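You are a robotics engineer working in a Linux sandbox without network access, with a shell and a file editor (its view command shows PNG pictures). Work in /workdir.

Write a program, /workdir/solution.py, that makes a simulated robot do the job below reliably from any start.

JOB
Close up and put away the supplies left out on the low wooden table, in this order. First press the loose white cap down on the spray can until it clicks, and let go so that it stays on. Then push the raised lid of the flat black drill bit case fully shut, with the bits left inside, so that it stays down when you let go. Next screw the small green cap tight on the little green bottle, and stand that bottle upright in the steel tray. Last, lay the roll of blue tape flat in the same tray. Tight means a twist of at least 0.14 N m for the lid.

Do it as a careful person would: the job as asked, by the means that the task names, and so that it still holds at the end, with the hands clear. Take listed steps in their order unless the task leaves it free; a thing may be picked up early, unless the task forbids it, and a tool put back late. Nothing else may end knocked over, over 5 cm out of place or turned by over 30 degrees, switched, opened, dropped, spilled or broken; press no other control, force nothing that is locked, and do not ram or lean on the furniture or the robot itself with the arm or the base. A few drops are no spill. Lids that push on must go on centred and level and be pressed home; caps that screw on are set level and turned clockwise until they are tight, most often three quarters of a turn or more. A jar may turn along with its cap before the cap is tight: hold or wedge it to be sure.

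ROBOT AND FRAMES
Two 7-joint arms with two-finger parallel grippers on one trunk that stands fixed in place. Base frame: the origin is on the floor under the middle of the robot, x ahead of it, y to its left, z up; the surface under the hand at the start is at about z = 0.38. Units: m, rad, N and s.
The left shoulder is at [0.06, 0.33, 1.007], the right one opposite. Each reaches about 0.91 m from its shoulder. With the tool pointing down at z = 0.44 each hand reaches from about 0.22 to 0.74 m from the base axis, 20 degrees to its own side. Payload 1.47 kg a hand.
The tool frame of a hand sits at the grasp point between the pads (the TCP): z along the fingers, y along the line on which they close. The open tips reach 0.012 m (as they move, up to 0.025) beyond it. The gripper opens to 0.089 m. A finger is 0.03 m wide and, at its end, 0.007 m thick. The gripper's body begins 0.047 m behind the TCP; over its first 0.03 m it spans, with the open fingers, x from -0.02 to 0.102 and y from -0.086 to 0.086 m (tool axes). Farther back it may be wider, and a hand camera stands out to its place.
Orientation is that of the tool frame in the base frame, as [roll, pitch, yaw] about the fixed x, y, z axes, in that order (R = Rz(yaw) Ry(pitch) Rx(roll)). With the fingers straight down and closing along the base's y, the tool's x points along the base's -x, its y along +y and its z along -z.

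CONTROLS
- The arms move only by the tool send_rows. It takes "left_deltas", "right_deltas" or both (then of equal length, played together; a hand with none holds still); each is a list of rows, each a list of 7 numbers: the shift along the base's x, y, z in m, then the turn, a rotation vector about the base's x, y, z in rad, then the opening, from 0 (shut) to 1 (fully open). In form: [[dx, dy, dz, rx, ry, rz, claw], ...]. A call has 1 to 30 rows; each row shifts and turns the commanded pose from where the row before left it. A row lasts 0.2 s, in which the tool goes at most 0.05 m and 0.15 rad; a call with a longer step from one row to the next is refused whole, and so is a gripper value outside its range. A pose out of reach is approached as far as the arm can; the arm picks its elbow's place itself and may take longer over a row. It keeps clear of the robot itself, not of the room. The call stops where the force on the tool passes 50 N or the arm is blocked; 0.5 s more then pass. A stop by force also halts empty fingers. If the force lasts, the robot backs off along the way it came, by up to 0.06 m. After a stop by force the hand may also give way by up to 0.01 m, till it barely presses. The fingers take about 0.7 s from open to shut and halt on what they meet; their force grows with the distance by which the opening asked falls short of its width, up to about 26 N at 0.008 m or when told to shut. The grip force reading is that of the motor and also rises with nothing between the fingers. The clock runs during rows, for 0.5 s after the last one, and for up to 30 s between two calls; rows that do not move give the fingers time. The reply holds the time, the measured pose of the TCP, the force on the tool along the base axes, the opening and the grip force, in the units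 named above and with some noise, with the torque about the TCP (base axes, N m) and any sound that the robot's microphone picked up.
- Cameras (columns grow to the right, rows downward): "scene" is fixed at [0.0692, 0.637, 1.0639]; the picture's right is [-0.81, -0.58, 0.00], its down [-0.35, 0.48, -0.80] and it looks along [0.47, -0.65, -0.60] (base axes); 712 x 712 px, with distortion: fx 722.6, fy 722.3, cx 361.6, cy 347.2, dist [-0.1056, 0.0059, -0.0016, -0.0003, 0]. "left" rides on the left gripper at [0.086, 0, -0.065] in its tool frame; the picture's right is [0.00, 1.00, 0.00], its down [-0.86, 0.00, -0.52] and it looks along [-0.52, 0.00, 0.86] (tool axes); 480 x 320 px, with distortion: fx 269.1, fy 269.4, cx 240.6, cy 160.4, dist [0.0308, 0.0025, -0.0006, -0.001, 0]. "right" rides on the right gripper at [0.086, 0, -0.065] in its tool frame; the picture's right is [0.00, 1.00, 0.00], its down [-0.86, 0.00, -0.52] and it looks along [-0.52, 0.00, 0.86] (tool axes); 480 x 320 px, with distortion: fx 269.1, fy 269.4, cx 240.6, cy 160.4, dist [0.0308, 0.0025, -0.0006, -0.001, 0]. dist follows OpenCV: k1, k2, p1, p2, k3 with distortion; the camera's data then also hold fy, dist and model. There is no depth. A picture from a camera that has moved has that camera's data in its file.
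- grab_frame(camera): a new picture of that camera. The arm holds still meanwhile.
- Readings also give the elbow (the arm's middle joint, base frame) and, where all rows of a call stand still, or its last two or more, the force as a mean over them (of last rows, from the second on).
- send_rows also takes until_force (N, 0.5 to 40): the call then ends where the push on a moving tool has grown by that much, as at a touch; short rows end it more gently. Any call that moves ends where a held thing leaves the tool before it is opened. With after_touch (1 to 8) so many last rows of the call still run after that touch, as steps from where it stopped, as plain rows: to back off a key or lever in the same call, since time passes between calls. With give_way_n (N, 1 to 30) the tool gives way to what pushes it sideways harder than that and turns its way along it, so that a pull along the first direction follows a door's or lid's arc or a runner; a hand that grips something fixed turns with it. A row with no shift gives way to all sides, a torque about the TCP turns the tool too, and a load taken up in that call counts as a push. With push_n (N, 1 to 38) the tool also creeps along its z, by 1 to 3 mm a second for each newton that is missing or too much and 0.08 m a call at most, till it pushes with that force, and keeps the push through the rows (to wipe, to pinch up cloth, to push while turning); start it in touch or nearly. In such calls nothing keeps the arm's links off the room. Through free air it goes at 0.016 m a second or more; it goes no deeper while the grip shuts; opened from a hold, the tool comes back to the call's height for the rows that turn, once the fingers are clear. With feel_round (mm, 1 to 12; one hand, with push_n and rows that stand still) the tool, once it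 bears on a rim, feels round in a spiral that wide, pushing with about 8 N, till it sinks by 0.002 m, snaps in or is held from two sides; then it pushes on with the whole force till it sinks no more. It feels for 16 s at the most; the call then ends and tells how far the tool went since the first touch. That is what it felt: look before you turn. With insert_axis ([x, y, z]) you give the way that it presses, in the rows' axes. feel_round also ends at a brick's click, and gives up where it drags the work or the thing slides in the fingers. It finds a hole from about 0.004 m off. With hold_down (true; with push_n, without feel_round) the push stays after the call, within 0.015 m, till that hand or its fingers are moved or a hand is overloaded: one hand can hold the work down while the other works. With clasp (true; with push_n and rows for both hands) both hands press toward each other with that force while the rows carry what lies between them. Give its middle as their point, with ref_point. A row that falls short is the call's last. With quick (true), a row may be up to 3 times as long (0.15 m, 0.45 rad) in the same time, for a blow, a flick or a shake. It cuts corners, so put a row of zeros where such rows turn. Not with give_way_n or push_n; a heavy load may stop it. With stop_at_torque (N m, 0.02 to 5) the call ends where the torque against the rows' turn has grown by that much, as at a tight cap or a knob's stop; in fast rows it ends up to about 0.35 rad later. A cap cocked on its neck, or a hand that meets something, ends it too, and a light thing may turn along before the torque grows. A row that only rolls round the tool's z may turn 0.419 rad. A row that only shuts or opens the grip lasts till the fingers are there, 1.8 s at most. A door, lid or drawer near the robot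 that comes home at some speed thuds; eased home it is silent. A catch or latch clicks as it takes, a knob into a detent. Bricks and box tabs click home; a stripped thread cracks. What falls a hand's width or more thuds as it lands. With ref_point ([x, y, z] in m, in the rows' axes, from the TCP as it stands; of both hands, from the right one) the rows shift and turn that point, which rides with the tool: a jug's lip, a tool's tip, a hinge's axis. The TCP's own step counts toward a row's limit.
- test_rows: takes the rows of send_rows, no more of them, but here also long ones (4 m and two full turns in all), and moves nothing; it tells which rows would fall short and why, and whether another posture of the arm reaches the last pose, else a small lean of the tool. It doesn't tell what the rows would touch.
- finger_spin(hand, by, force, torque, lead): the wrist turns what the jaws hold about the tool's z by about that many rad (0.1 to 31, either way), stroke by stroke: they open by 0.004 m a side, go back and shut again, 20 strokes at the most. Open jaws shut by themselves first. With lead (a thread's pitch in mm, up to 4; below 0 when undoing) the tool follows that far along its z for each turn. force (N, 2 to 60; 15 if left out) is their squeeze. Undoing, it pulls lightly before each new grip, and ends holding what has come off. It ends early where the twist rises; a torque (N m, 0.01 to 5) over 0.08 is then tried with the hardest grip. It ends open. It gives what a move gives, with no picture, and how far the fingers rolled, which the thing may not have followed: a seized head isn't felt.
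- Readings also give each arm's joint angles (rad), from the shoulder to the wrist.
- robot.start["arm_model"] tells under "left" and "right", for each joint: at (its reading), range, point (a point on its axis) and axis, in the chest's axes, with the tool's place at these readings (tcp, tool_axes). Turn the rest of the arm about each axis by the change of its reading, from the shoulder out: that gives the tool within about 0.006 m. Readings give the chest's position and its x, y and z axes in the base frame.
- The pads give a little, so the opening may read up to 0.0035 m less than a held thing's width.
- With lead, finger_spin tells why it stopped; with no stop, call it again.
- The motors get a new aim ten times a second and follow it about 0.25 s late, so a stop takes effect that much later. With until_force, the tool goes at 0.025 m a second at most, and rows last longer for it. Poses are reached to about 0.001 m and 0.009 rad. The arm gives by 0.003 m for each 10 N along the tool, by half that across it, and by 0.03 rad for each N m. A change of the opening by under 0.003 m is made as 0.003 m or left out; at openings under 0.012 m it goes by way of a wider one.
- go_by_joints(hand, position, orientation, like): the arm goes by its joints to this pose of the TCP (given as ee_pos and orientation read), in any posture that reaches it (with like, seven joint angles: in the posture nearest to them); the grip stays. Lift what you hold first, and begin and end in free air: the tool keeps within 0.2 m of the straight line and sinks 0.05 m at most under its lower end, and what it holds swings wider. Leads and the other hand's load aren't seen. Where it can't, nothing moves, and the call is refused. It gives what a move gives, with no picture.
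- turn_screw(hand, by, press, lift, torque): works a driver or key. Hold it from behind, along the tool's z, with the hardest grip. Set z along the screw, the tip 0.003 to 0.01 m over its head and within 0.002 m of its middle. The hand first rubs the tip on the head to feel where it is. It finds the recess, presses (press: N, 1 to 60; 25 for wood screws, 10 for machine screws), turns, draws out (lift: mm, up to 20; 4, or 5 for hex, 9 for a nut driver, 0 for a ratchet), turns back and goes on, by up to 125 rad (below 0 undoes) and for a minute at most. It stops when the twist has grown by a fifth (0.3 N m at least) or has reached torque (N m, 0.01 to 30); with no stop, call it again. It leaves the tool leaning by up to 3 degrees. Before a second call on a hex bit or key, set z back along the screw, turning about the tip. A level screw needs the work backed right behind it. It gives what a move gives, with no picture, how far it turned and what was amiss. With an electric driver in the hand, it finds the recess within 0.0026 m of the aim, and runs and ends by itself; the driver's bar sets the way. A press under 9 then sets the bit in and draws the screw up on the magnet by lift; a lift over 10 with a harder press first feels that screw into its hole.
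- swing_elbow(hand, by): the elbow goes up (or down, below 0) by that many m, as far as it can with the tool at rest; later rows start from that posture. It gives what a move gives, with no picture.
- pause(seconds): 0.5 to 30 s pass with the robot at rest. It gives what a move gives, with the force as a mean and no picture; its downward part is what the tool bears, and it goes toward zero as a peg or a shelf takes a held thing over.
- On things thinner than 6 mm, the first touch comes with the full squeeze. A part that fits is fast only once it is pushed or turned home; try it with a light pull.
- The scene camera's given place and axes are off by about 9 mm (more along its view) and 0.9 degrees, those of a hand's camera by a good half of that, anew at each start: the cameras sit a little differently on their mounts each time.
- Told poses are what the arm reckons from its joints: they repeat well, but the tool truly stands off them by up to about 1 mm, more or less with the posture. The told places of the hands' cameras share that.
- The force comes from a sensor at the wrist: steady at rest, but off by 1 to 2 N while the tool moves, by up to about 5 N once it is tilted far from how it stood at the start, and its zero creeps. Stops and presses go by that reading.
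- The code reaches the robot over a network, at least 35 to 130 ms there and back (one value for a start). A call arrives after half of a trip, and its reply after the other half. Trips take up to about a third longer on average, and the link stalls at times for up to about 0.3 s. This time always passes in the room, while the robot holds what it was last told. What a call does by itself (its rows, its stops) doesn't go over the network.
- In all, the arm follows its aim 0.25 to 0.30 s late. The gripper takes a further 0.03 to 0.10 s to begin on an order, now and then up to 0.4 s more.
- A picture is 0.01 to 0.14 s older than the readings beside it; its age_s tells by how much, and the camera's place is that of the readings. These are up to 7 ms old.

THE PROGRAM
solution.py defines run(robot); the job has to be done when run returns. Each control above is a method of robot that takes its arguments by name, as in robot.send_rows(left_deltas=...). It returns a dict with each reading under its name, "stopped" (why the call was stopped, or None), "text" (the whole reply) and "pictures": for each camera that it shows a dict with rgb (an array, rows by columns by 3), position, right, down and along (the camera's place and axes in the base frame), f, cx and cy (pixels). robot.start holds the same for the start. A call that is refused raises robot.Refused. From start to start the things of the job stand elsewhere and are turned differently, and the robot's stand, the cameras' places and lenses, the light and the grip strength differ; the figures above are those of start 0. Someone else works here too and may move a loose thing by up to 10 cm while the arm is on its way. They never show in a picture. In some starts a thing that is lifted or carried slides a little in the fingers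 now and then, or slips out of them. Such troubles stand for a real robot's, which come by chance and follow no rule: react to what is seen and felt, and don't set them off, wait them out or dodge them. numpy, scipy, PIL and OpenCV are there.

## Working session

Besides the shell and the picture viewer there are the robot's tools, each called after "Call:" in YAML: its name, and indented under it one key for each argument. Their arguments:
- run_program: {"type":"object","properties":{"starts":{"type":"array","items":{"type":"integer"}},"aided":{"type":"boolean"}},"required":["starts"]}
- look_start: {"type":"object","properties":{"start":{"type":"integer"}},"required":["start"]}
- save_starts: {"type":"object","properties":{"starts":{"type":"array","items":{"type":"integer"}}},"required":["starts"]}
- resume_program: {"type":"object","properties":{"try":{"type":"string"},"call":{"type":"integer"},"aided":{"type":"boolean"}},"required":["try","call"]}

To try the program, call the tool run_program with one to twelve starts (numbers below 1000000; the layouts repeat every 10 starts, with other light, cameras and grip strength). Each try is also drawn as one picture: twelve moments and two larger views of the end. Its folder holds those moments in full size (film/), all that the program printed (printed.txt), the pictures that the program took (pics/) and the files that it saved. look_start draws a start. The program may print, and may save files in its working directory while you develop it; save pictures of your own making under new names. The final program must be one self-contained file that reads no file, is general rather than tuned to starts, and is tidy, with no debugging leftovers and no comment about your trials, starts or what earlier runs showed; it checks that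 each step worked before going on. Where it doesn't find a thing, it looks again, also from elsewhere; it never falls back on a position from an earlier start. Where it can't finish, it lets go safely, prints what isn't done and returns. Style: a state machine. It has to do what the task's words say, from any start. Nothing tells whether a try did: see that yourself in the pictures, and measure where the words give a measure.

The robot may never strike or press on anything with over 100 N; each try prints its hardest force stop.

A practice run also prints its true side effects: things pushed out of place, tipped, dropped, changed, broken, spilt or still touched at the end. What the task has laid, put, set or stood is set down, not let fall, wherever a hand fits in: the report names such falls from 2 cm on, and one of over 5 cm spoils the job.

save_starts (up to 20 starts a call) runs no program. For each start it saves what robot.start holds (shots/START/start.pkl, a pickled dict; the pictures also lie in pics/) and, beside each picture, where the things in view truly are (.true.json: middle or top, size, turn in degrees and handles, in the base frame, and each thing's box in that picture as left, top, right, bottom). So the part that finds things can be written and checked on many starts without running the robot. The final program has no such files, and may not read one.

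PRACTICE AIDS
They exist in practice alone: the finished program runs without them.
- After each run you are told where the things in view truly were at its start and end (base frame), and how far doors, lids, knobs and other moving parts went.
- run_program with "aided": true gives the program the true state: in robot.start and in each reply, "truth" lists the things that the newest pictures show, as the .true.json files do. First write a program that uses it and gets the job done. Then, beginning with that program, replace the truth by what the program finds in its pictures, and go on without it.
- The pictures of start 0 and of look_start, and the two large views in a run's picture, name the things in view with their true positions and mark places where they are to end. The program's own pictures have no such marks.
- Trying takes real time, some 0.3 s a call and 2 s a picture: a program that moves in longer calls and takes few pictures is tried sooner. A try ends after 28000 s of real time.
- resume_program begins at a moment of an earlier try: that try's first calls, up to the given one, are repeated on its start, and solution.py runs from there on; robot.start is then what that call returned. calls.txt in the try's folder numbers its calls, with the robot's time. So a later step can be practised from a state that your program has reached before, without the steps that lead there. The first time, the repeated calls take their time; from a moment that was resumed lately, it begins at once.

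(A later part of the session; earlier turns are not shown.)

```bash
cd /workdir/dev; sed -n 1,420p parts/d_job.py
```

```text
# ---------------------------------------------------------------- the job

TRAVEL = 0.64
TILTS = (0.0, 0.15, 0.3, 0.45, 0.6)
STROKE = 0.4
TIGHT = 0.22
ELBOW_UP, ELBOW_OUT, HOLDER_ELBOWS = 0.2, 1.0, (-0.15, 0.1, -0.4, 0.35)
# Where each hand looks over the table from: x, y, the turn of its wrist, and its tilt.
OUTLOOKS = {'left': ((0.55, 0.12, 0.15, -0.05), (0.45, 0.08, 1.9, -0.3), (0.55, 0.12, 3.6, -0.1)),
            'right': ((0.33, -0.36, 0.35, -0.2), (0.39, -0.08, 1.9, -0.3), (0.49, -0.12, 3.6, -0.1))}


def yaws_of(side):
    return OUTWARD[side] * np.arange(-1.5, 5.4, 0.15)


def descent(poses, *heights):
    """Paths that come down on the poses from these heights above them."""
    return np.stack([moved(poses, up=height) for height in heights], -2)


def hold_path(spot, yaw, tilt):
    """How a slanted hand comes down behind the bottle and in round its body."""
    grip = drawn_back(pose_of(spot + 0.068 * UP, yaw, tilt), 0.012)
    back = -heading(grip[..., 3])
    return np.stack([moved(grip, 0.03 * back, 0.22, 0.0, -0.2), moved(grip, 0.03 * back, 0.14, 0.0, -0.25),
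                     moved(grip, 0.03 * back, 0.08, 0.0, -0.15), moved(grip, 0.025 * back, 0.01), grip], -2)


def screw_path(spot, yaw):
    """How the other hand, facing the one that holds, comes down on the neck and makes a stroke."""
    seated = grasp_of(GREEN_CAP, 0.0).pose_at(spot + CAP_SEAT[BOTTLE] * UP, yaw + np.pi)
    return np.stack([moved(seated, up=0.05, yaw=STROKE), moved(seated, yaw=STROKE), seated,
                     moved(seated, yaw=-STROKE)], -2)


def aside_of(hold):
    """Where the screwing hand swings its elbow out of the way of the arm that holds, and back."""
    return pose_of(np.array([0.52, hold[-1, 1] + 0.2, TRAVEL + 0.01]), hold[-1, 3] + np.pi, 0.0)


def shortlist(options, count):
    """The best few options (cost, arm, path) that differ from each other."""
    chosen = []
    for cost, arm, path in sorted((o for o in options if np.isfinite(o[0])), key=lambda o: o[0]):
        gaps = [np.abs((path - like) * [10, 10, 10, 1, 3]).max() for _, other, like in chosen if other is arm]
        if min(gaps, default=np.inf) >= 0.4:
            chosen.append((cost, arm, path))
            if len(chosen) == count:
                break
    return chosen


class State(enum.Enum):
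    SURVEY = enum.auto()
    FETCH_WHITE_CAP = enum.auto()
    FIT_WHITE_CAP = enum.auto()
    PRESS_WHITE_CAP = enum.auto()
    SHUT_CASE = enum.auto()
    STAGE_BOTTLE = enum.auto()
    FETCH_GREEN_CAP = enum.auto()
    HOLD_BOTTLE = enum.auto()
    SEAT_GREEN_CAP = enum.auto()
    TIGHTEN = enum.auto()
    STOW_BOTTLE = enum.auto()
    STOW_TAPE = enum.auto()
    CHECK = enum.auto()
    RECOVER = enum.auto()
    GIVE_UP = enum.auto()
    END = enum.auto()


class Job:
    """The state machine: each state is a method of the same name that returns the next state.

    `hold` is the path on which the right hand came to hold the bottle, while it does;
    `awkward` lists the places at which that hold has failed.
    """

    def __init__(self, robot):
        self.link = Link(robot)
        self.left, self.right = Arm(self.link, 'left'), Arm(self.link, 'right')
        self.arms = (self.left, self.right)
        self.room = Room()
        self.room.parking = {arm.side: arm.home for arm in self.arms}
        self.things, self.felt_shut = self.room.things, self.room.felt_shut
        self.sight = Sight(robot, self.room)
        self.hold = None
        self.awkward = []
        self.screwed = 0.0
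        self.setbacks = 0

    def run(self):
        state = State.SURVEY
        while state is not State.END:
            print(state.name.lower().replace('_', ' '))
            try:
                state = getattr(self, state.name.lower())()
            except TROUBLES as setback:
                print(f'  setback: {setback}')
                self.setbacks += 1
                state = State.RECOVER if self.setbacks <= 7 else State.GIVE_UP

    def open_steps(self):
        """The steps that are not done, in their order, each with the state that begins it."""
        def stowed(name):
            return name in self.things and TRAY in self.things and self.room.in_tray(name)

        def closed(name):
            return name in self.things and self.things[name].closed

        def fast(name):
            return closed(name) and self.felt_shut[name]

        steps = [(closed(CAN), State.FETCH_WHITE_CAP, 'the white cap is not on the can'),
                 (fast(CAN), State.PRESS_WHITE_CAP, 'the white cap is not pressed home'),
                 (fast(CASE), State.SHUT_CASE, 'the drill bit case is not shut'),
                 (fast(BOTTLE), State.STAGE_BOTTLE, 'the green cap is not tight on the bottle'),
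                 (stowed(BOTTLE), State.STOW_BOTTLE, 'the bottle does not stand in the tray'),
                 (stowed(TAPE), State.STOW_TAPE, 'the tape does not lie in the tray')]
        return [(state, words) for done, state, words in steps if not done]

    def next_step(self):
        return next((state for state, _ in self.open_steps()), State.CHECK)

    # -------------------------------------------------- getting there

    def other(self, arm):
        return self.right if arm is self.left else self.left

    def routes(self, arm, goal):
        """Clear ways to a pose, two at each height, the shortest first. Loads go low, empty hands high."""
        start = arm.aim
        near = apart(start, goal) < 0.04 and abs(start[3] - goal[3]) < 0.4
        if arm.load or near:
            lowest = min(start[2], goal[2])
        else:
            lowest = TRAVEL if self.hold is None else min(start[2], TRAVEL)
        vias = [None, *grid(np.arange(0.34, 0.6, 0.06), np.arange(-0.36, 0.37, 0.06))]
        ways = []
        for height, via in itertools.product(np.arange(lowest, max(lowest, 0.72) + 0.01, 0.03), vias):
            way = [moved(pose, up=max(0.0, height - pose[2])) for pose in (start, goal)]
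            if via is not None:
                share = apart(start, via) / (apart(start, via) + apart(via, goal) + 1e-9)
                way.insert(1, np.concatenate([via, (way[0] + share * (way[1] - way[0]))[2:]]))
            length = sum(apart(a, b) for a, b in zip(way, way[1:]))
            ways.append((length + 3 * height + 0.03 * len(way), height, way + [goal]))
        found = collections.Counter()
        for _, height, way in sorted(ways, key=lambda item: item[0]):
            poses = sampled([start] + way)
            if found[height] < 4 and np.isfinite(reach_cost(arm.side, poses[len(poses) // 10:])).all():
                gaps = self.room.gaps(arm.side, poses, arm.span, load=arm.load)
                gaps = np.column_stack([gaps, arm.gap_to(self.other(arm), poses)])
                needed = np.minimum(0.025, np.minimum(gaps[0], gaps[-1]) - 0.002)
                if (gaps.min(0) > needed).all() and gaps[-1, -1] > 0:
                    found[height] += 1
                    if found[height] in (1, 4):
                        yield way

    def round_trip(self, arm, path, gap=0.015):
        """An arm's links along a path, if it can follow that and get back to its parking place unwound; else None."""
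        back = [moved(path[-1], up=max(0.0, TRAVEL - path[-1][2])), self.room.parking[arm.side]]
        if self.hold is not None:
            back = []
        trail, links = arm.trail(arm.joints, [arm.aim, *path, *back], self.room, gap=gap)
        return None if trail is None or back and abs(trail[-1, 4]) > 0.6 else links

    def can_follow(self, arm, path):
        """Whether an arm can make the round trip along a path, clear of the other arm."""
        links, other = self.round_trip(arm, path), self.other(arm)
        if links is None:
            return False
        gaps = link_gap(links, other.chain.links(other.joints))
        return gaps.min() > min(0.02, gaps[0] - 0.005) and self.link.fits({arm.side: arm.long_rows(path)})

    def travel(self, arm, path):
        """Goes to the first pose of a path if the arm can also follow the rest. Returns whether it did."""
        for way in self.routes(arm, path[0]):
            if self.can_follow(arm, [*way, *path[1:]]):
                arm.go(*way)
                return True
        return False

    def find_berths(self):
        """Chooses each arm's home and parking place, little farther out than it or a thing has been."""
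        yaw, offset = self.room.wall
        for arm in self.arms:
            out = OUTWARD[arm.side]
            farthest = max(out * place[1] for place in (arm.start, *self.room.footprints))
            poses = raised(arm.side, 0.42, out * np.arange(min(farthest, 0.33), -0.2, -0.01), -0.2)
            arm.home = poses[np.argmax(offset - poses[:, :3] @ heading(yaw) > 0.16)]
            poses = raised(arm.side, 0.39, arm.home[1] + out * np.arange(0.1, -0.1, -0.01))
            self.room.parking[arm.side] = poses[np.argmax(self.room.gaps(arm.side, poses, FULL)[:, 1:].min(-1) > 0.06)]

    def park(self, arm):
        goal = self.room.parking[arm.side]
        if np.abs(arm.pose - goal).max() > 0.05 and not self.travel(arm, [goal]):
            arm.go(moved(arm.aim, up=max(0.0, 0.7 - arm.pose[2]), tilt=-arm.aim[4]))
            if not self.travel(arm, [goal]):
                print('  setback (note) by joints')  #DEV
                if arm.gap_by_joints(arm.joints, self.room) < 0.005:
                    raise Setback(f'the {arm.side} hand finds no way back')
                arm.straighten()
                arm.go(goal)

    def make_way(self, arm):
        other = self.other(arm)
        if not other.load and not (self.hold is not None and other is self.right):
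            self.park(other)

    def travel_to_best(self, options):
        """Goes to the start of the best option that can be followed. Returns its arm and path, or None."""
        for _, arm, path in shortlist(options, 10):
            self.make_way(arm)
            print('    try', arm.side, 'cost %.2f' % _, path[-1])  #DEV
            if self.travel(arm, path):
                return arm, path
        return None

    def unwind(self, *arms):
        """Parks both hands, and gives these arms their plain posture."""
        for arm in sorted(self.arms, key=lambda arm: -arm.pose[2]):
            self.park(arm)
        for arm in arms:
            arm.go(arm.home)
            arm.straighten()

    def reach(self, plan, what):
        """Goes to the start of the best of a plan's options, if need be by way of the arms' plain posture."""
        chosen = self.travel_to_best(plan())
        if not chosen and self.hold is None:
            print('  setback (note) unwind', what)  #DEV
            self.unwind(*self.arms)
            chosen = self.travel_to_best(plan())
        if not chosen:
            raise NoWay(f'no clear way to the {what}')
        return chosen

    def options(self, arm, paths, width, skip=(), extra=0.0, load=None):
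        """The paths as options (cost, arm, path), the best first."""
        cost = self.room.cost(arm.side, paths, width, skip, load) + extra
        cost += 0.12 * np.abs(paths[:, 0, 3] - arm.pose[3]) + np.abs(paths[:, -1, 4])
        return [(cost[i], arm, paths[i]) for i in np.argsort(cost)]

    def approach(self, name, plan):
        """Brings a hand over a thing and looks at it there, starting anew if it is not where it was."""
        for _ in range(4):
            was = self.things[name]
            arm, path = self.reach(plan, name)
            if not self.sight.find(name, [self.sight.look(arm)]):
                self.search(name, arm)
                continue
            now = self.things[name]
            if apart(was.at, now.at) < 0.008 and abs(wrap(was.yaw - now.yaw)) < 0.1:
                return arm, moved(path, now.at - was.at)
            print('    MOVED', name, was.at, now.at)  #DEV
        raise Setback(f'the {name} does not stay put')

    def overlook(self, arm, point, twist, tilt):
        """The view, if it is to be had, from high over a place with the wrist turned by so much."""
        offsets = np.arange(-0.16, 0.17, 0.04)
        spots = grid(point[0] + offsets, point[1] + offsets, [0.74])
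        poses = pose_of(spots, bearing(arm.side, spots) + OUTWARD[arm.side] * twist, tilt)[:, None]
        there = self.travel_to_best(self.options(arm, poses, FULL, extra=15 * apart(spots, point)))
        if not there: print('  setback (note) no outlook')  #DEV
        return [self.sight.look(arm)] if there else []

    def look_round(self):
        """Looks at the whole table with both hands, each from four places, and finds everything on it."""
        if not self.room.wall:
            self.sight.find_wall([self.sight.look(arm) for arm in self.arms])
            self.find_berths()
        views, aside = [], 0.2 * (self.setbacks % 3)
        for arm in self.arms:
            arm.go(pose_of(arm.home[:3], arm.aim[3] + bearing(arm.side, arm.home) - bearing(arm.side, arm.aim), 0.0))
            arm.straighten()
            views.append(self.sight.look(arm))
        for arm in self.arms:
            for x, y, twist, tilt in OUTLOOKS[arm.side]:
                views += self.overlook(arm, (x, y + aside / 8), twist + aside, tilt)
            if self.travel(arm, [arm.home]):
                arm.straighten()
            self.park(arm)
        self.sight.survey(views)
        self.find_berths()

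    def search(self, name, arm):
        """Looks for a thing from higher up, from one side after another."""
        start, views = arm.aim, []
        for ahead, turn in ((0.0, 0.0), (0.09, 0.0), (0.03, 1.2), (0.03, -1.2), (-0.08, 0.0)):
            if self.travel(arm, [moved(start, ahead * heading(start[3]), up=0.72 - start[2], yaw=turn)]):
                views.append(self.sight.look(arm))
                if self.sight.find(name, views, anywhere=True):
                    return
        raise Setback(f'the {name} is not to be seen')

    def close_in(self, arm, name, poses, force=3.5):
        """Feels its way through poses toward a thing. Returns whether the way was free and the thing stayed put."""
        start = self.things[name].at
        for pose in poses:
            touched = arm.feel(moved(pose, self.things[name].at - start), force=force)
            if touched or not self.sight.confirm(name, self.sight.look(arm)):
                return False
        return True

    # -------------------------------------------------- taking and setting down

    def placings(self, arm, load, points, hover):
        """Paths, at every yaw, on which a load is set on one of these points."""
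        poses = load.pose_at(np.atleast_2d(points)[:, None], yaws_of(arm.side)).reshape(-1, 5)
        return descent(poses, hover, hover / 2, 0.015, 0.0)

    def delivery_cost(self, arm, grasp, deliveries):
        """What the first delivery costs that an arm can make straight from a grasp; more if it has to unwind first."""
        for rank, (cost, _, path) in enumerate(deliveries):
            lifted = moved(grasp[-1], up=path[0, 2] - grasp[-1, 2])
            if self.round_trip(arm, [*grasp, lifted, *path], 0.02) is not None:
                return cost + 0.3 * rank
        return deliveries[0][0] + 4

    def grasp_options(self, name, arm, tilt, onward):
        """Options for taking a thing with this arm and tilt, counting what its delivery would then cost."""
        load = grasp_of(name, tilt, self.things[name].closed)
        deliveries = shortlist(onward(arm, load), 6)
        if not deliveries:
            return []
        paths = self.placings(arm, load, self.things[name].at, 0.07)
        extra = 0.06 * np.abs(paths[:, 0, 3] - deliveries[0][2][0, 3]) + (4 * tilt if HEIGHT[name] < 0.03 else 0.0)
        extra += self.room.cost(arm.side, paths[:, -1:], load.width, [name]) / 2
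        grasps = self.options(arm, paths, min(load.width + 0.024, FULL), [name], extra)
        least, _, grasp = grasps[0]
        if not np.isfinite(least):
            return []
        delivery = self.delivery_cost(arm, grasp, deliveries)
        return [(cost + delivery, arm, path) for cost, _, path in grasps]

    def take(self, name, onward, arms=None, tilts=TILTS):
        """Picks a thing up. `onward` gives the options for delivering a given load with a given arm."""
        def plan():
            ways = itertools.product(arms or self.arms, tilts)
            return [option for arm, tilt in ways for option in self.grasp_options(name, arm, tilt, onward)]

        for _ in range(3):
            self.left.width = self.right.width = FULL
            arm, path = self.approach(name, plan)
            load = grasp_of(name, path[-1, 4], self.things[name].closed)
            arm.width = min(load.width + 0.024, FULL)
            if self.close_in(arm, name, path[1::2]):
                arm.settle(load.pose_at(self.things[name].at, path[-1, 3]))
                width = arm.grip(0.0)
                gripped = -0.2 * load.width - 0.002 < width - load.width < 0.008
                if gripped and self.lift(arm, replace(load, width=width)):
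                    return arm
                arm.grip(load.width + 0.024)
            arm.go(moved(arm.aim, up=path[0, 2] - arm.aim[2]))
        raise Setback(f'the {name} cannot be gripped')

    def lift(self, arm, load):
        """Lifts what the fingers have shut on. Returns whether it came along; else it is back on the table."""
        thing, grasp = self.things.pop(load.name), arm.aim
        arm.load = replace(load, foot=(thing.at - arm.pose[:3]) @ arm.axes * [1, 0, 1])
        self.sight.look(arm, resting=True)
        arm.go(moved(grasp, up=0.025))
        self.sight.look(arm)
        if arm.foot[2] - thing.at[2] > 0.017:
            return True
        arm.feel(grasp, force=3.0)
        self.things[load.name] = thing
        return False

    def lower(self, arm, point, yaw, clearance, base=None):
        """Lowers the load on a point, which may lie on another thing. Returns whether something bore it."""
        arm.settle(arm.load.pose_at(point + clearance * UP, yaw))
        view = self.sight.look(arm)
        if base:
            was = self.things[base].at
            if not self.sight.confirm(base, view):
                return False
            point = point + self.things[base].at - was
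        arm.settle(arm.load.pose_at(point + clearance * UP, yaw))
        touched = arm.feel(arm.load.pose_at(point - 0.012 * UP, yaw), force=3.0)
        if abs(arm.foot[2] - point[2]) > 0.003:
            self.sight.look(arm)
        print('    lowered', touched, 'height %.1f' % (1000 * (arm.foot[2] - point[2])))  #DEV
        return touched

    def set_down(self, arm, path, base=None):
        """Sets the load down at the end of a path, lets go and draws back. Returns whether it came down there."""
        load = arm.load
        point = path[-1, :3] + tool_axes(path[-1]) @ load.foot
        point[2] = TABLE + (TRAY_FLOOR[2] if base else 0.0)
        touched = self.lower(arm, point, path[-1, 3], 0.03, base)
        tips = spheres_at(arm.side, arm.pose, load.width)[0][:, 2].min() - 0.004
        if not touched or min(arm.foot[2], tips) - point[2] > (0.005 if base else 0.012):
            arm.go(moved(arm.aim, up=max(0.0, path[0, 2] - arm.aim[2])))
            return False
        self.things[load.name] = Thing(load.name, np.append(arm.foot[:2], point[2]), closed=load.closed)
        arm.grip(load.release)
        arm.go(moved(arm.aim, up=0.07))
        arm.grip(FULL)
        view = self.sight.look(arm)
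        if base:
            self.sight.find(base, [view])
        if not self.sight.find(load.name, [view], expected=True):
            raise Setback(f'the {load.name} is not where it was put')
        return True

    def table_options(self, arm, load, spots):
        return self.options(arm, self.placings(arm, load, spots, 0.03), load.release, load=load)

    def set_on_table(self, arm, spots):
        name = arm.load.name
        for _ in range(3):
            _, path = self.reach(lambda: self.table_options(arm, arm.load, spots), f'place for the {name}')
            if self.set_down(arm, path):
                return
        raise Setback(f'the {name} cannot be set down')
```

```bash
cd /workdir/dev; sed -n 420,821p parts/d_job.py
```

```text
    def fetch(self, name, onward):
        """Picks a thing up for delivery. If no one grip serves, it is first moved to where either arm gets at it."""
        try:
            return self.take(name, onward)
        except NoWay:
            print('  setback (note) relay', name)  #DEV
            spots = self.easy_spots(name, self.arms)
            self.set_on_table(self.take(name, lambda arm, load: self.table_options(arm, load, spots)), spots)
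            return self.take(name, onward)

    def shift(self, name, spots):
        """Moves a thing to one of these places on the table."""
        self.set_on_table(self.fetch(name, lambda arm, load: self.table_options(arm, load, spots)), spots)

    def free_spots(self, name, near, count=4):
        spots = self.room.spots(0.02)
        roomy = np.minimum(self.room.free_radius(spots, [name]) - RADIUS[name], 0.04)
        return spots[np.argsort(apart(spots, near) - 8 * roomy)[:count]]

    def easy_spots(self, name, arms):
        """Free places at which each of these arms can take a thing from straight above."""
        spots = self.free_spots(name, np.mean([arm.home for arm in arms], 0), 60)
        load = grasp_of(name, 0.0, self.things[name].closed)
        cost = [max(self.table_options(arm, load, spot)[0][0] for arm in arms) for spot in spots]
        return spots[np.argsort(cost)[:6]]

    # -------------------------------------------------- states

    def survey(self):
        self.look_round()
        if ONLY_SURVEY: return State.END  #DEV
        return self.next_step()

    def can_options(self, arm, load):
        paths = self.placings(arm, load, self.things[CAN].at + CAP_SEAT[CAN] * UP, 0.06)
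        return self.options(arm, paths, FULL, [CAN], load=load)

    def fetch_white_cap(self):
        self.fetch(WHITE_CAP, self.can_options)
        return State.FIT_WHITE_CAP

    def put_on(self, arm, body, plan, clearance, settle):
        """Lowers the cap in hand till it sits on its can or bottle; `settle` helps it if it stays too high."""
        name = arm.load.name
        for _ in range(3):
            _, path = self.approach(body, plan)
            seat = TABLE + CAP_SEAT[body]
            if self.lower(arm, np.append(self.things[body].at[:2], seat), path[0, 3], clearance, body):
                if settle(arm.foot[2] - seat):
                    return
            arm.go(moved(arm.aim, up=max(0.0, path[0, 2] - arm.aim[2])))
        raise Setback(f'the {name} does not come down on the {body}')

    def fit_white_cap(self):
        """Sets the cap on the can, presses it till it snaps, lets go and sees that it stays."""
        arm = next(arm for arm in self.arms if arm.load)
        self.put_on(arm, CAN, lambda: self.can_options(arm, arm.load), 0.04, lambda height: abs(height) < 0.009)
        self.felt_shut[CAN] = self.press(arm, 17.0, 0.014)
        arm.grip(FULL)
        self.things[CAN].closed = True
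        arm.go(moved(arm.aim, up=0.07))
        if not self.sight.find(CAN, [self.sight.look(arm)]) or not self.things[CAN].closed:
            self.felt_shut[CAN] = False
            raise Setback('the white cap did not stay on the can')
        return self.next_step()

    def press(self, arm, force, depth):
        """Presses down by steps till it snaps or the force is reached, and eases off. Returns whether it snapped."""
        rest, start = arm.read('contact_force')[2], arm.aim[2]
        while not self.link.snapped and start - arm.aim[2] < depth and arm.read('contact_force')[2] - rest < force:
            arm.nudge(up=-0.002)
        snapped = self.link.snapped
        arm.nudge(up=max(arm.pose[2] - arm.aim[2], 0.0), rows=2)
        return snapped

    def press_white_cap(self):
        """Presses home, with shut fingers, a cap that is on the can but was not heard to snap."""
        top = CAP_SEAT[CAN] + HEIGHT[WHITE_CAP]

        def plan():
            options = []
            for arm, tilt in itertools.product(self.arms, TILTS):
                tips = pose_of(self.things[CAN].at + UP * (top + 0.015 * np.sin(tilt)), yaws_of(arm.side), tilt)
                tips = moved(drawn_back(tips, tip_length(0.0)), 0.012 * np.sign(tilt) * heading(tips[:, 3]))
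                options += self.options(arm, descent(tips, 0.05, 0.0), FULL, [CAN])
            return options

        arm, path = self.approach(CAN, plan)
        arm.grip(0.0)
        if arm.feel(moved(path[-1], up=-0.006)):
            snapped = self.press(arm, 30.0, 0.024)
            self.felt_shut[CAN] = snapped or arm.pose[2] - path[-1, 2] < 0.0015
        arm.go(path[0])
        arm.grip(FULL)
        if not self.felt_shut[CAN]:
            raise Setback('the white cap does not go home')
        return self.next_step()

    def lid_options(self):
        """Paths that begin over the case, come down behind its lid and sweep the lid shut."""
        case, options = self.things[CASE], []
        back = heading(case.yaw)
        angles = np.radians([90, 90, 90, 70, 50, 30, 15, 0])[:, None]
        lid = case.at + CASE_SIZE[0] * back + (CASE_SIZE[2] + 0.005) * UP
        lid = lid + 0.044 * (np.sin(angles) * UP - np.cos(angles) * back) + (0.012 + 0.004 * np.sin(angles)) * back
        lid[:2] += (0.018 - 0.056 * min(np.cos(case.lid), 0.0)) * back
        lid[0] += 0.06 * UP
        lid[-1] = lid[-2] * [1, 1, 0] + (TABLE + 0.0255) * UP
        for arm, tilt, aside in itertools.product(self.arms, TILTS[:4], (-0.035, 0.0, 0.035)):
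            yaws = yaws_of(arm.side)[:, None]
            sweep = pose_of(lid + aside * heading(case.yaw + np.pi / 2) + 0.015 * np.sin(tilt) * UP, yaws, tilt)
            sweep = drawn_back(sweep, tip_length(0.0))
            above = drawn_back(pose_of(case.at + CASE_SIZE[2] * UP, yaws, tilt), 0.135)
            extra = 0.5 * np.abs(np.sin(yaws[:, 0] - case.yaw)) + 15 * abs(aside)
            extra += self.room.cost(arm.side, above, FULL, [CASE])
            paths = np.concatenate([above, (above + sweep[:, :1]) / 2, sweep], 1)
            options += self.options(arm, paths, 0.0, [CASE], extra)
        return options

    def shut_case(self):
        """Sweeps the lid over, presses it down, and checks it by its height and by sight."""
        arm, (above, _, over, behind, *arc, shut) = self.approach(CASE, self.lid_options)
        arm.grip(0.0)
        arm.go(over)
        if arm.feel(behind):
            arm.go(over)
            raise Setback('something is in the way behind the lid')
        arm.feel(*arc, force=8.0)
        touched = arm.feel(moved(shut, up=-0.006))
        if touched:
            self.press(arm, 10.0, 0.012)
        self.felt_shut[CASE] = touched and -0.004 < arm.pose[2] - shut[2] < 0.002
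        arm.go(moved(arm.aim, up=0.06), above)
        arm.grip(FULL)
        if not (self.sight.find(CASE, [self.sight.look(arm)]) and self.things[CASE].closed and self.felt_shut[CASE]):
            raise Setback('the lid of the case is not down')
        return self.next_step()

    def holds(self, spots, margin, worst=np.inf):
        """Yields spots, and paths to them, at which the right hand can hold the bottle while the left one screws."""
        rows = np.array([[*spot, bearing('right', spot) + off_line, tilt] for spot in spots
                         for off_line in np.arange(-0.9, -0.25, 0.075) for tilt in (0.87, 0.96)])
        spot, yaw, tilt = rows[:, :3], rows[:, 3], rows[:, 4]
        cost = 4 * np.abs(apart(spot, SHOULDER['right']) - 0.54)
        cost += np.abs(yaw - bearing('right', spot) + 0.5) + 4 * (0.96 - tilt)
        cost += self.room.cost('right', hold_path(spot, yaw, tilt), FULL, [BOTTLE])
        cost += self.room.cost('left', screw_path(spot, yaw), 0.04, [BOTTLE, GREEN_CAP, 'right'])
        if GREEN_CAP in self.things:
            cost += 60 * np.clip(0.12 - apart(spot, self.things[GREEN_CAP].at), 0, None)
        cost += sum(10 * (apart(spot, other) < 0.03) for other in self.awkward)
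        for i in np.argsort(cost)[:300]:
            if cost[i] >= worst:
                return
            hold = hold_path(spot[i], yaw[i], tilt[i])
            joints = self.hold_posture(spot[i], hold, margin)
            if joints is not None:
                print('    hold', rows[i], 'cost %.2f' % cost[i], 'rank', (cost < cost[i]).sum(), joints.round(1))  #DEV
                yield spot[i], hold, joints

    def hold_posture(self, spot, hold, margin):
        """The right arm's joints at the start of a hold that leaves the left arm room to screw, or None."""
        left, right = self.arms
        aside, strokes = aside_of(hold), screw_path(spot, hold[-1, 3])
        ready = [left.home, self.room.parking['left'], moved(aside, up=0.13), aside]
        trail, screwer = left.trail(left.chain.straight(left.home), ready, self.room)
        if trail is not None:
            joints = left.chain.swung(trail[-1], aside, ELBOW_OUT)
            _, screwer = left.trail(joints, [aside, moved(strokes[0], up=0.06), *strokes], self.room)
        for third in () if screwer is None else HOLDER_ELBOWS:
            trail, holder = right.trail(right.chain.slanted(hold[0], third), hold, self.room)
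            if trail is not None and min(right.chain.margins(trail).min(), trail[:, 5].min()) > margin:
                gap = min(link_gap(screwer, holder[-1]).min(), right.gap_by_joints(trail[0], self.room))
                if gap > 0.02 + margin / 15:
                    return trail[0]
        return None

    def spot_to_hold(self, spots, margin=0.22, worst=np.inf):
        """The best of these spots at which the bottle can be held in more than one way, or None."""
        ways = collections.Counter()
        for spot, _, _ in self.holds(spots, margin, worst):
            ways[tuple(spot)] += 1
            if ways[tuple(spot)] == 2:
                return tuple(spot)
        return None

    def stage_bottle(self):
        """Brings bottle and cap to where the two hands can work on them."""
        closed = self.things[BOTTLE].closed
        if not closed:
            paths = self.placings(self.left, grasp_of(GREEN_CAP, 0.0), self.things[GREEN_CAP].at, 0.07)
            if self.room.cost('left', paths, 0.05, [GREEN_CAP]).min() > 8:
                self.shift(GREEN_CAP, self.easy_spots(GREEN_CAP, [self.left]))
        if self.room.in_tray(BOTTLE) or not self.spot_to_hold([self.things[BOTTLE].at], worst=5.0):
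            self.shift(BOTTLE, self.new_spot_to_hold())
        return State.HOLD_BOTTLE if closed else State.FETCH_GREEN_CAP

    def new_spot_to_hold(self):
        for spacing, margin in ((0.02, 0.22), (0.012, 0.22), (0.012, 0.13)):
            spots = self.room.spots(spacing)
            spot = self.spot_to_hold(spots[self.room.free_radius(spots, [BOTTLE]) > RADIUS[BOTTLE] + 0.015], margin)
            if spot:
                return np.array(spot)
        raise Setback('there is no room to hold the bottle')

    def fetch_green_cap(self):
        self.take(GREEN_CAP, lambda arm, load: [(0.0, arm, arm.home[None])], [self.left], [0.0])
        return State.HOLD_BOTTLE

    def hold_bottle(self):
        """Takes the standing bottle by its body with the right hand, and gets the left one ready to screw."""
        arm, bottle = self.right, self.things[BOTTLE]
        self.unwind(*self.arms)
        self.park(self.left)
        _, path, joints = next(itertools.chain(self.holds([bottle.at], 0.2), self.holds([bottle.at], 0.08)), [None] * 3)
        self.awkward.append(bottle.at)
        if path is None:
            raise Setback('the bottle cannot be held where it stands')
        arm.take_up(path[0], joints)
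        self.hold = path
        for pose in self.hold[1:3]:
            arm.go(pose)
            if not self.sight.confirm(BOTTLE, self.sight.look(arm), 0.012):
                raise Setback('the bottle is not where it stood')
            self.things[BOTTLE] = bottle
        if arm.feel(*self.hold[3:], force=5.0):
            raise Setback('the holding hand met something')
        arm.settle(self.hold[-1])
        if abs(arm.grip(0.0) - 2 * RADIUS[BOTTLE]) > 0.005:
            raise Setback('the bottle is not between the fingers')
        self.awkward.pop()
        self.sight.faint.add(BOTTLE)
        if not self.travel(self.left, [aside_of(self.hold)]):
            raise Setback('the screwing hand cannot get ready')
        self.left.swing(ELBOW_OUT)
        return State.SEAT_GREEN_CAP if self.left.load else State.TIGHTEN

    def let_bottle_go(self):
        left, right = self.arms
        if left.pose[2] < 0.7 and self.travel(left, [aside_of(self.hold)]):
            left.swing(ELBOW_UP)
        self.park(left)
        path, self.hold = self.hold, None
        self.sight.faint.discard(BOTTLE)
        right.grip(FULL)
        right.go(*[pose for pose in path[-2::-1] if pose[2] > right.pose[2]])
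        right.straighten()
        self.unwind(left)

    def neck_options(self):
        return [(0.0, self.left, screw_path(self.things[BOTTLE].at, self.hold[-1, 3]))]

    def seat_green_cap(self):
        """Lowers the cap on the neck; where it lands on the rim, it feels round till it sinks."""
        def settle(height):
            if 0.004 < height < 0.014:
                arm.nudge(rows=2, push_n=8, feel_round=4)
            return abs(arm.foot[2] - TABLE - CAP_SEAT[BOTTLE]) < 0.004

        arm = self.left
        self.put_on(arm, BOTTLE, self.neck_options, 0.02, settle)
        self.things[BOTTLE].at = np.append(arm.foot[:2], TABLE)
        self.things[BOTTLE].closed, self.felt_shut[BOTTLE], self.screwed = True, False, 0.0
        arm.grip(0.04)
        return State.TIGHTEN

    def tighten(self):
        """Turns the cap clockwise, stroke by stroke, till the wrist feels the twist of a tight cap."""
        arm = self.left
        path = screw_path(self.things[BOTTLE].at, self.hold[-1, 3])
        if apart(arm.pose, path[0]) > 0.01:
            _, path = self.approach(BOTTLE, self.neck_options)
            arm.grip(0.04)
        start, twist = path[1], 0.0
        for _ in range(14):
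            sunk = 0.0025 * min(self.screwed / 4.7, 1.0)
            arm.settle(moved(start, up=-0.0005 - sunk))
            rest = arm.read('torque')[2]
            if abs(arm.grip(0.0) - 2 * RADIUS[GREEN_CAP]) > 0.003:
                raise Setback('the green cap is not between the fingers')
            stopped = twist > 0.08 or arm.nudge(-0.0004, -2 * STROKE, 8, stop_at_torque=0.13)
            twist = arm.read('torque')[2] - rest
            while (stopped or twist > 0.08) and twist < TIGHT and start[3] - arm.pose[3] < 2 * STROKE + 0.1:
                arm.nudge(yaw=-0.04)
                twist = arm.read('torque')[2] - rest
            self.screwed += start[3] - arm.pose[3]
            print('    screwed %.2f twist %.2f holder %.2f' % (self.screwed, twist, self.right.read('torque')[2]))  #DEV
            arm.grip(0.04)
            if twist >= TIGHT:
                break
        else:
            raise Setback('the green cap does not get tight')
        if self.screwed < 2.5:
            raise Setback('the green cap is cocked')
        self.felt_shut[BOTTLE] = True
        arm.go(moved(arm.aim, up=0.07))
        self.let_bottle_go()
        return self.next_step()

    def tray_points(self, name):
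        """Places on the tray's floor for a thing, clear of the walls and of what lies there."""
        tray = self.things[TRAY]
        x, y = np.subtract(TRAY_FLOOR[:2], RADIUS[name] + 0.005)
        inward = np.arange(4 if name == TAPE else 1) * 0.004
        across = np.linspace(-y, y, 5) if name == TAPE else [-y / 2, 0.0, y / 2]
        local = grid(np.outer([-1, 1], np.subtract(x, inward)).ravel(), across, [TRAY_FLOOR[2]])
        return tray.at + local @ turned(tray.yaw).T

    def tray_options(self, arm, load, points, extra):
        paths = self.placings(arm, load, points, 0.04)
        return self.options(arm, paths, load.release, (), np.repeat(extra, len(paths) // len(points)), load)

    def room_for_tape(self, point):
        """What it would cost to lay the tape in the tray with the bottle standing on this point."""
        bottle = self.things.get(BOTTLE)
        self.things[BOTTLE] = Thing(BOTTLE, point, closed=True)
        points = self.tray_points(TAPE)
        points = points[apart(points, point) > 0.06]
        load, extra = grasp_of(TAPE, 0.0), np.zeros(len(points))
        cost = min(self.tray_options(arm, load, points, extra)[0][0] for arm in self.arms)
        self.things.pop(BOTTLE)
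        if bottle:
            self.things[BOTTLE] = bottle
        return min(cost, 50.0)

    def stow(self, name):
        """Takes a thing and sets it on the tray's floor, on another place if something is in the way."""
        def choices():
            points = self.tray_points(name)
            if name == TAPE:
                points = points[apart(points, self.things[BOTTLE].at) > 0.055]
                if not (len(points) and self.room.in_tray(BOTTLE)):
                    raise Setback('the tray is not where it stood')
            extra = np.array([0.0 if name == TAPE else self.room_for_tape(point) for point in points])
            return points, extra + sum(30 * np.exp(-apart(points, point) / 0.008) for point in blocked)

        blocked = []
        places = choices()
        arm = self.fetch(name, lambda arm, load: self.tray_options(arm, load, *places))
        for _ in range(3):
            _, path = self.approach(TRAY, lambda: self.tray_options(arm, arm.load, *choices()))
            if self.set_down(arm, path, TRAY):
                if not self.room.in_tray(name):
                    raise Setback(f'the {name} is not in the tray')
                return self.next_step()
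            blocked.append(arm.foot)
        raise Setback(f'the {name} does not come down on the floor of the tray')

    def stow_bottle(self):
        return self.stow(BOTTLE)

    def stow_tape(self):
        room_left = (apart(self.tray_points(TAPE), self.things[BOTTLE].at) > 0.06).any()
        return self.stow(TAPE) if room_left else State.STOW_BOTTLE

    def check(self):
        """Looks over the whole table once more, with the hands clear of it."""
        self.unwind()
        self.look_round()
        if self.open_steps():
            raise Setback(self.open_steps()[0][1])
        print('the job is done')
        return State.END

    def free_hands(self):
        """Lets go of the bottle, sets down what is held, and parks both hands open."""
        for arm in self.arms:
            if not arm.load and not (arm is self.right and self.hold is not None):
                arm.grip(max(arm.width, arm.read('opening') + 0.012))
        if self.hold is not None:
            self.let_bottle_go()
        for arm in self.arms:
            if arm.load:
                self.set_on_table(arm, self.free_spots(arm.load.name, [max(arm.pose[0], 0.42), arm.pose[1]]))
        for arm in self.arms:
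            self.park(arm)
            arm.grip(FULL)

    def recover(self):
        self.free_hands()
        return State.SURVEY

    def let_down_here(self):
        """Lowers what is still in a hand straight down till something bears it, and lets go."""
        for arm in self.arms:
            if arm.load and arm.feel(moved(arm.aim, up=TABLE - 0.01 - arm.foot[2]), force=3.0):
                arm.grip(arm.load.release)
                arm.go(moved(arm.aim, up=0.08))

    def give_up(self):
        for letting_go in (self.free_hands, self.let_down_here):
            try:
                letting_go()
            except TROUBLES as setback:
                print(f'  setback: {setback}')
        for _, words in self.open_steps():
            print(f'not done: {words}')
        return State.END


def run(robot):
    Job(robot).run()
```

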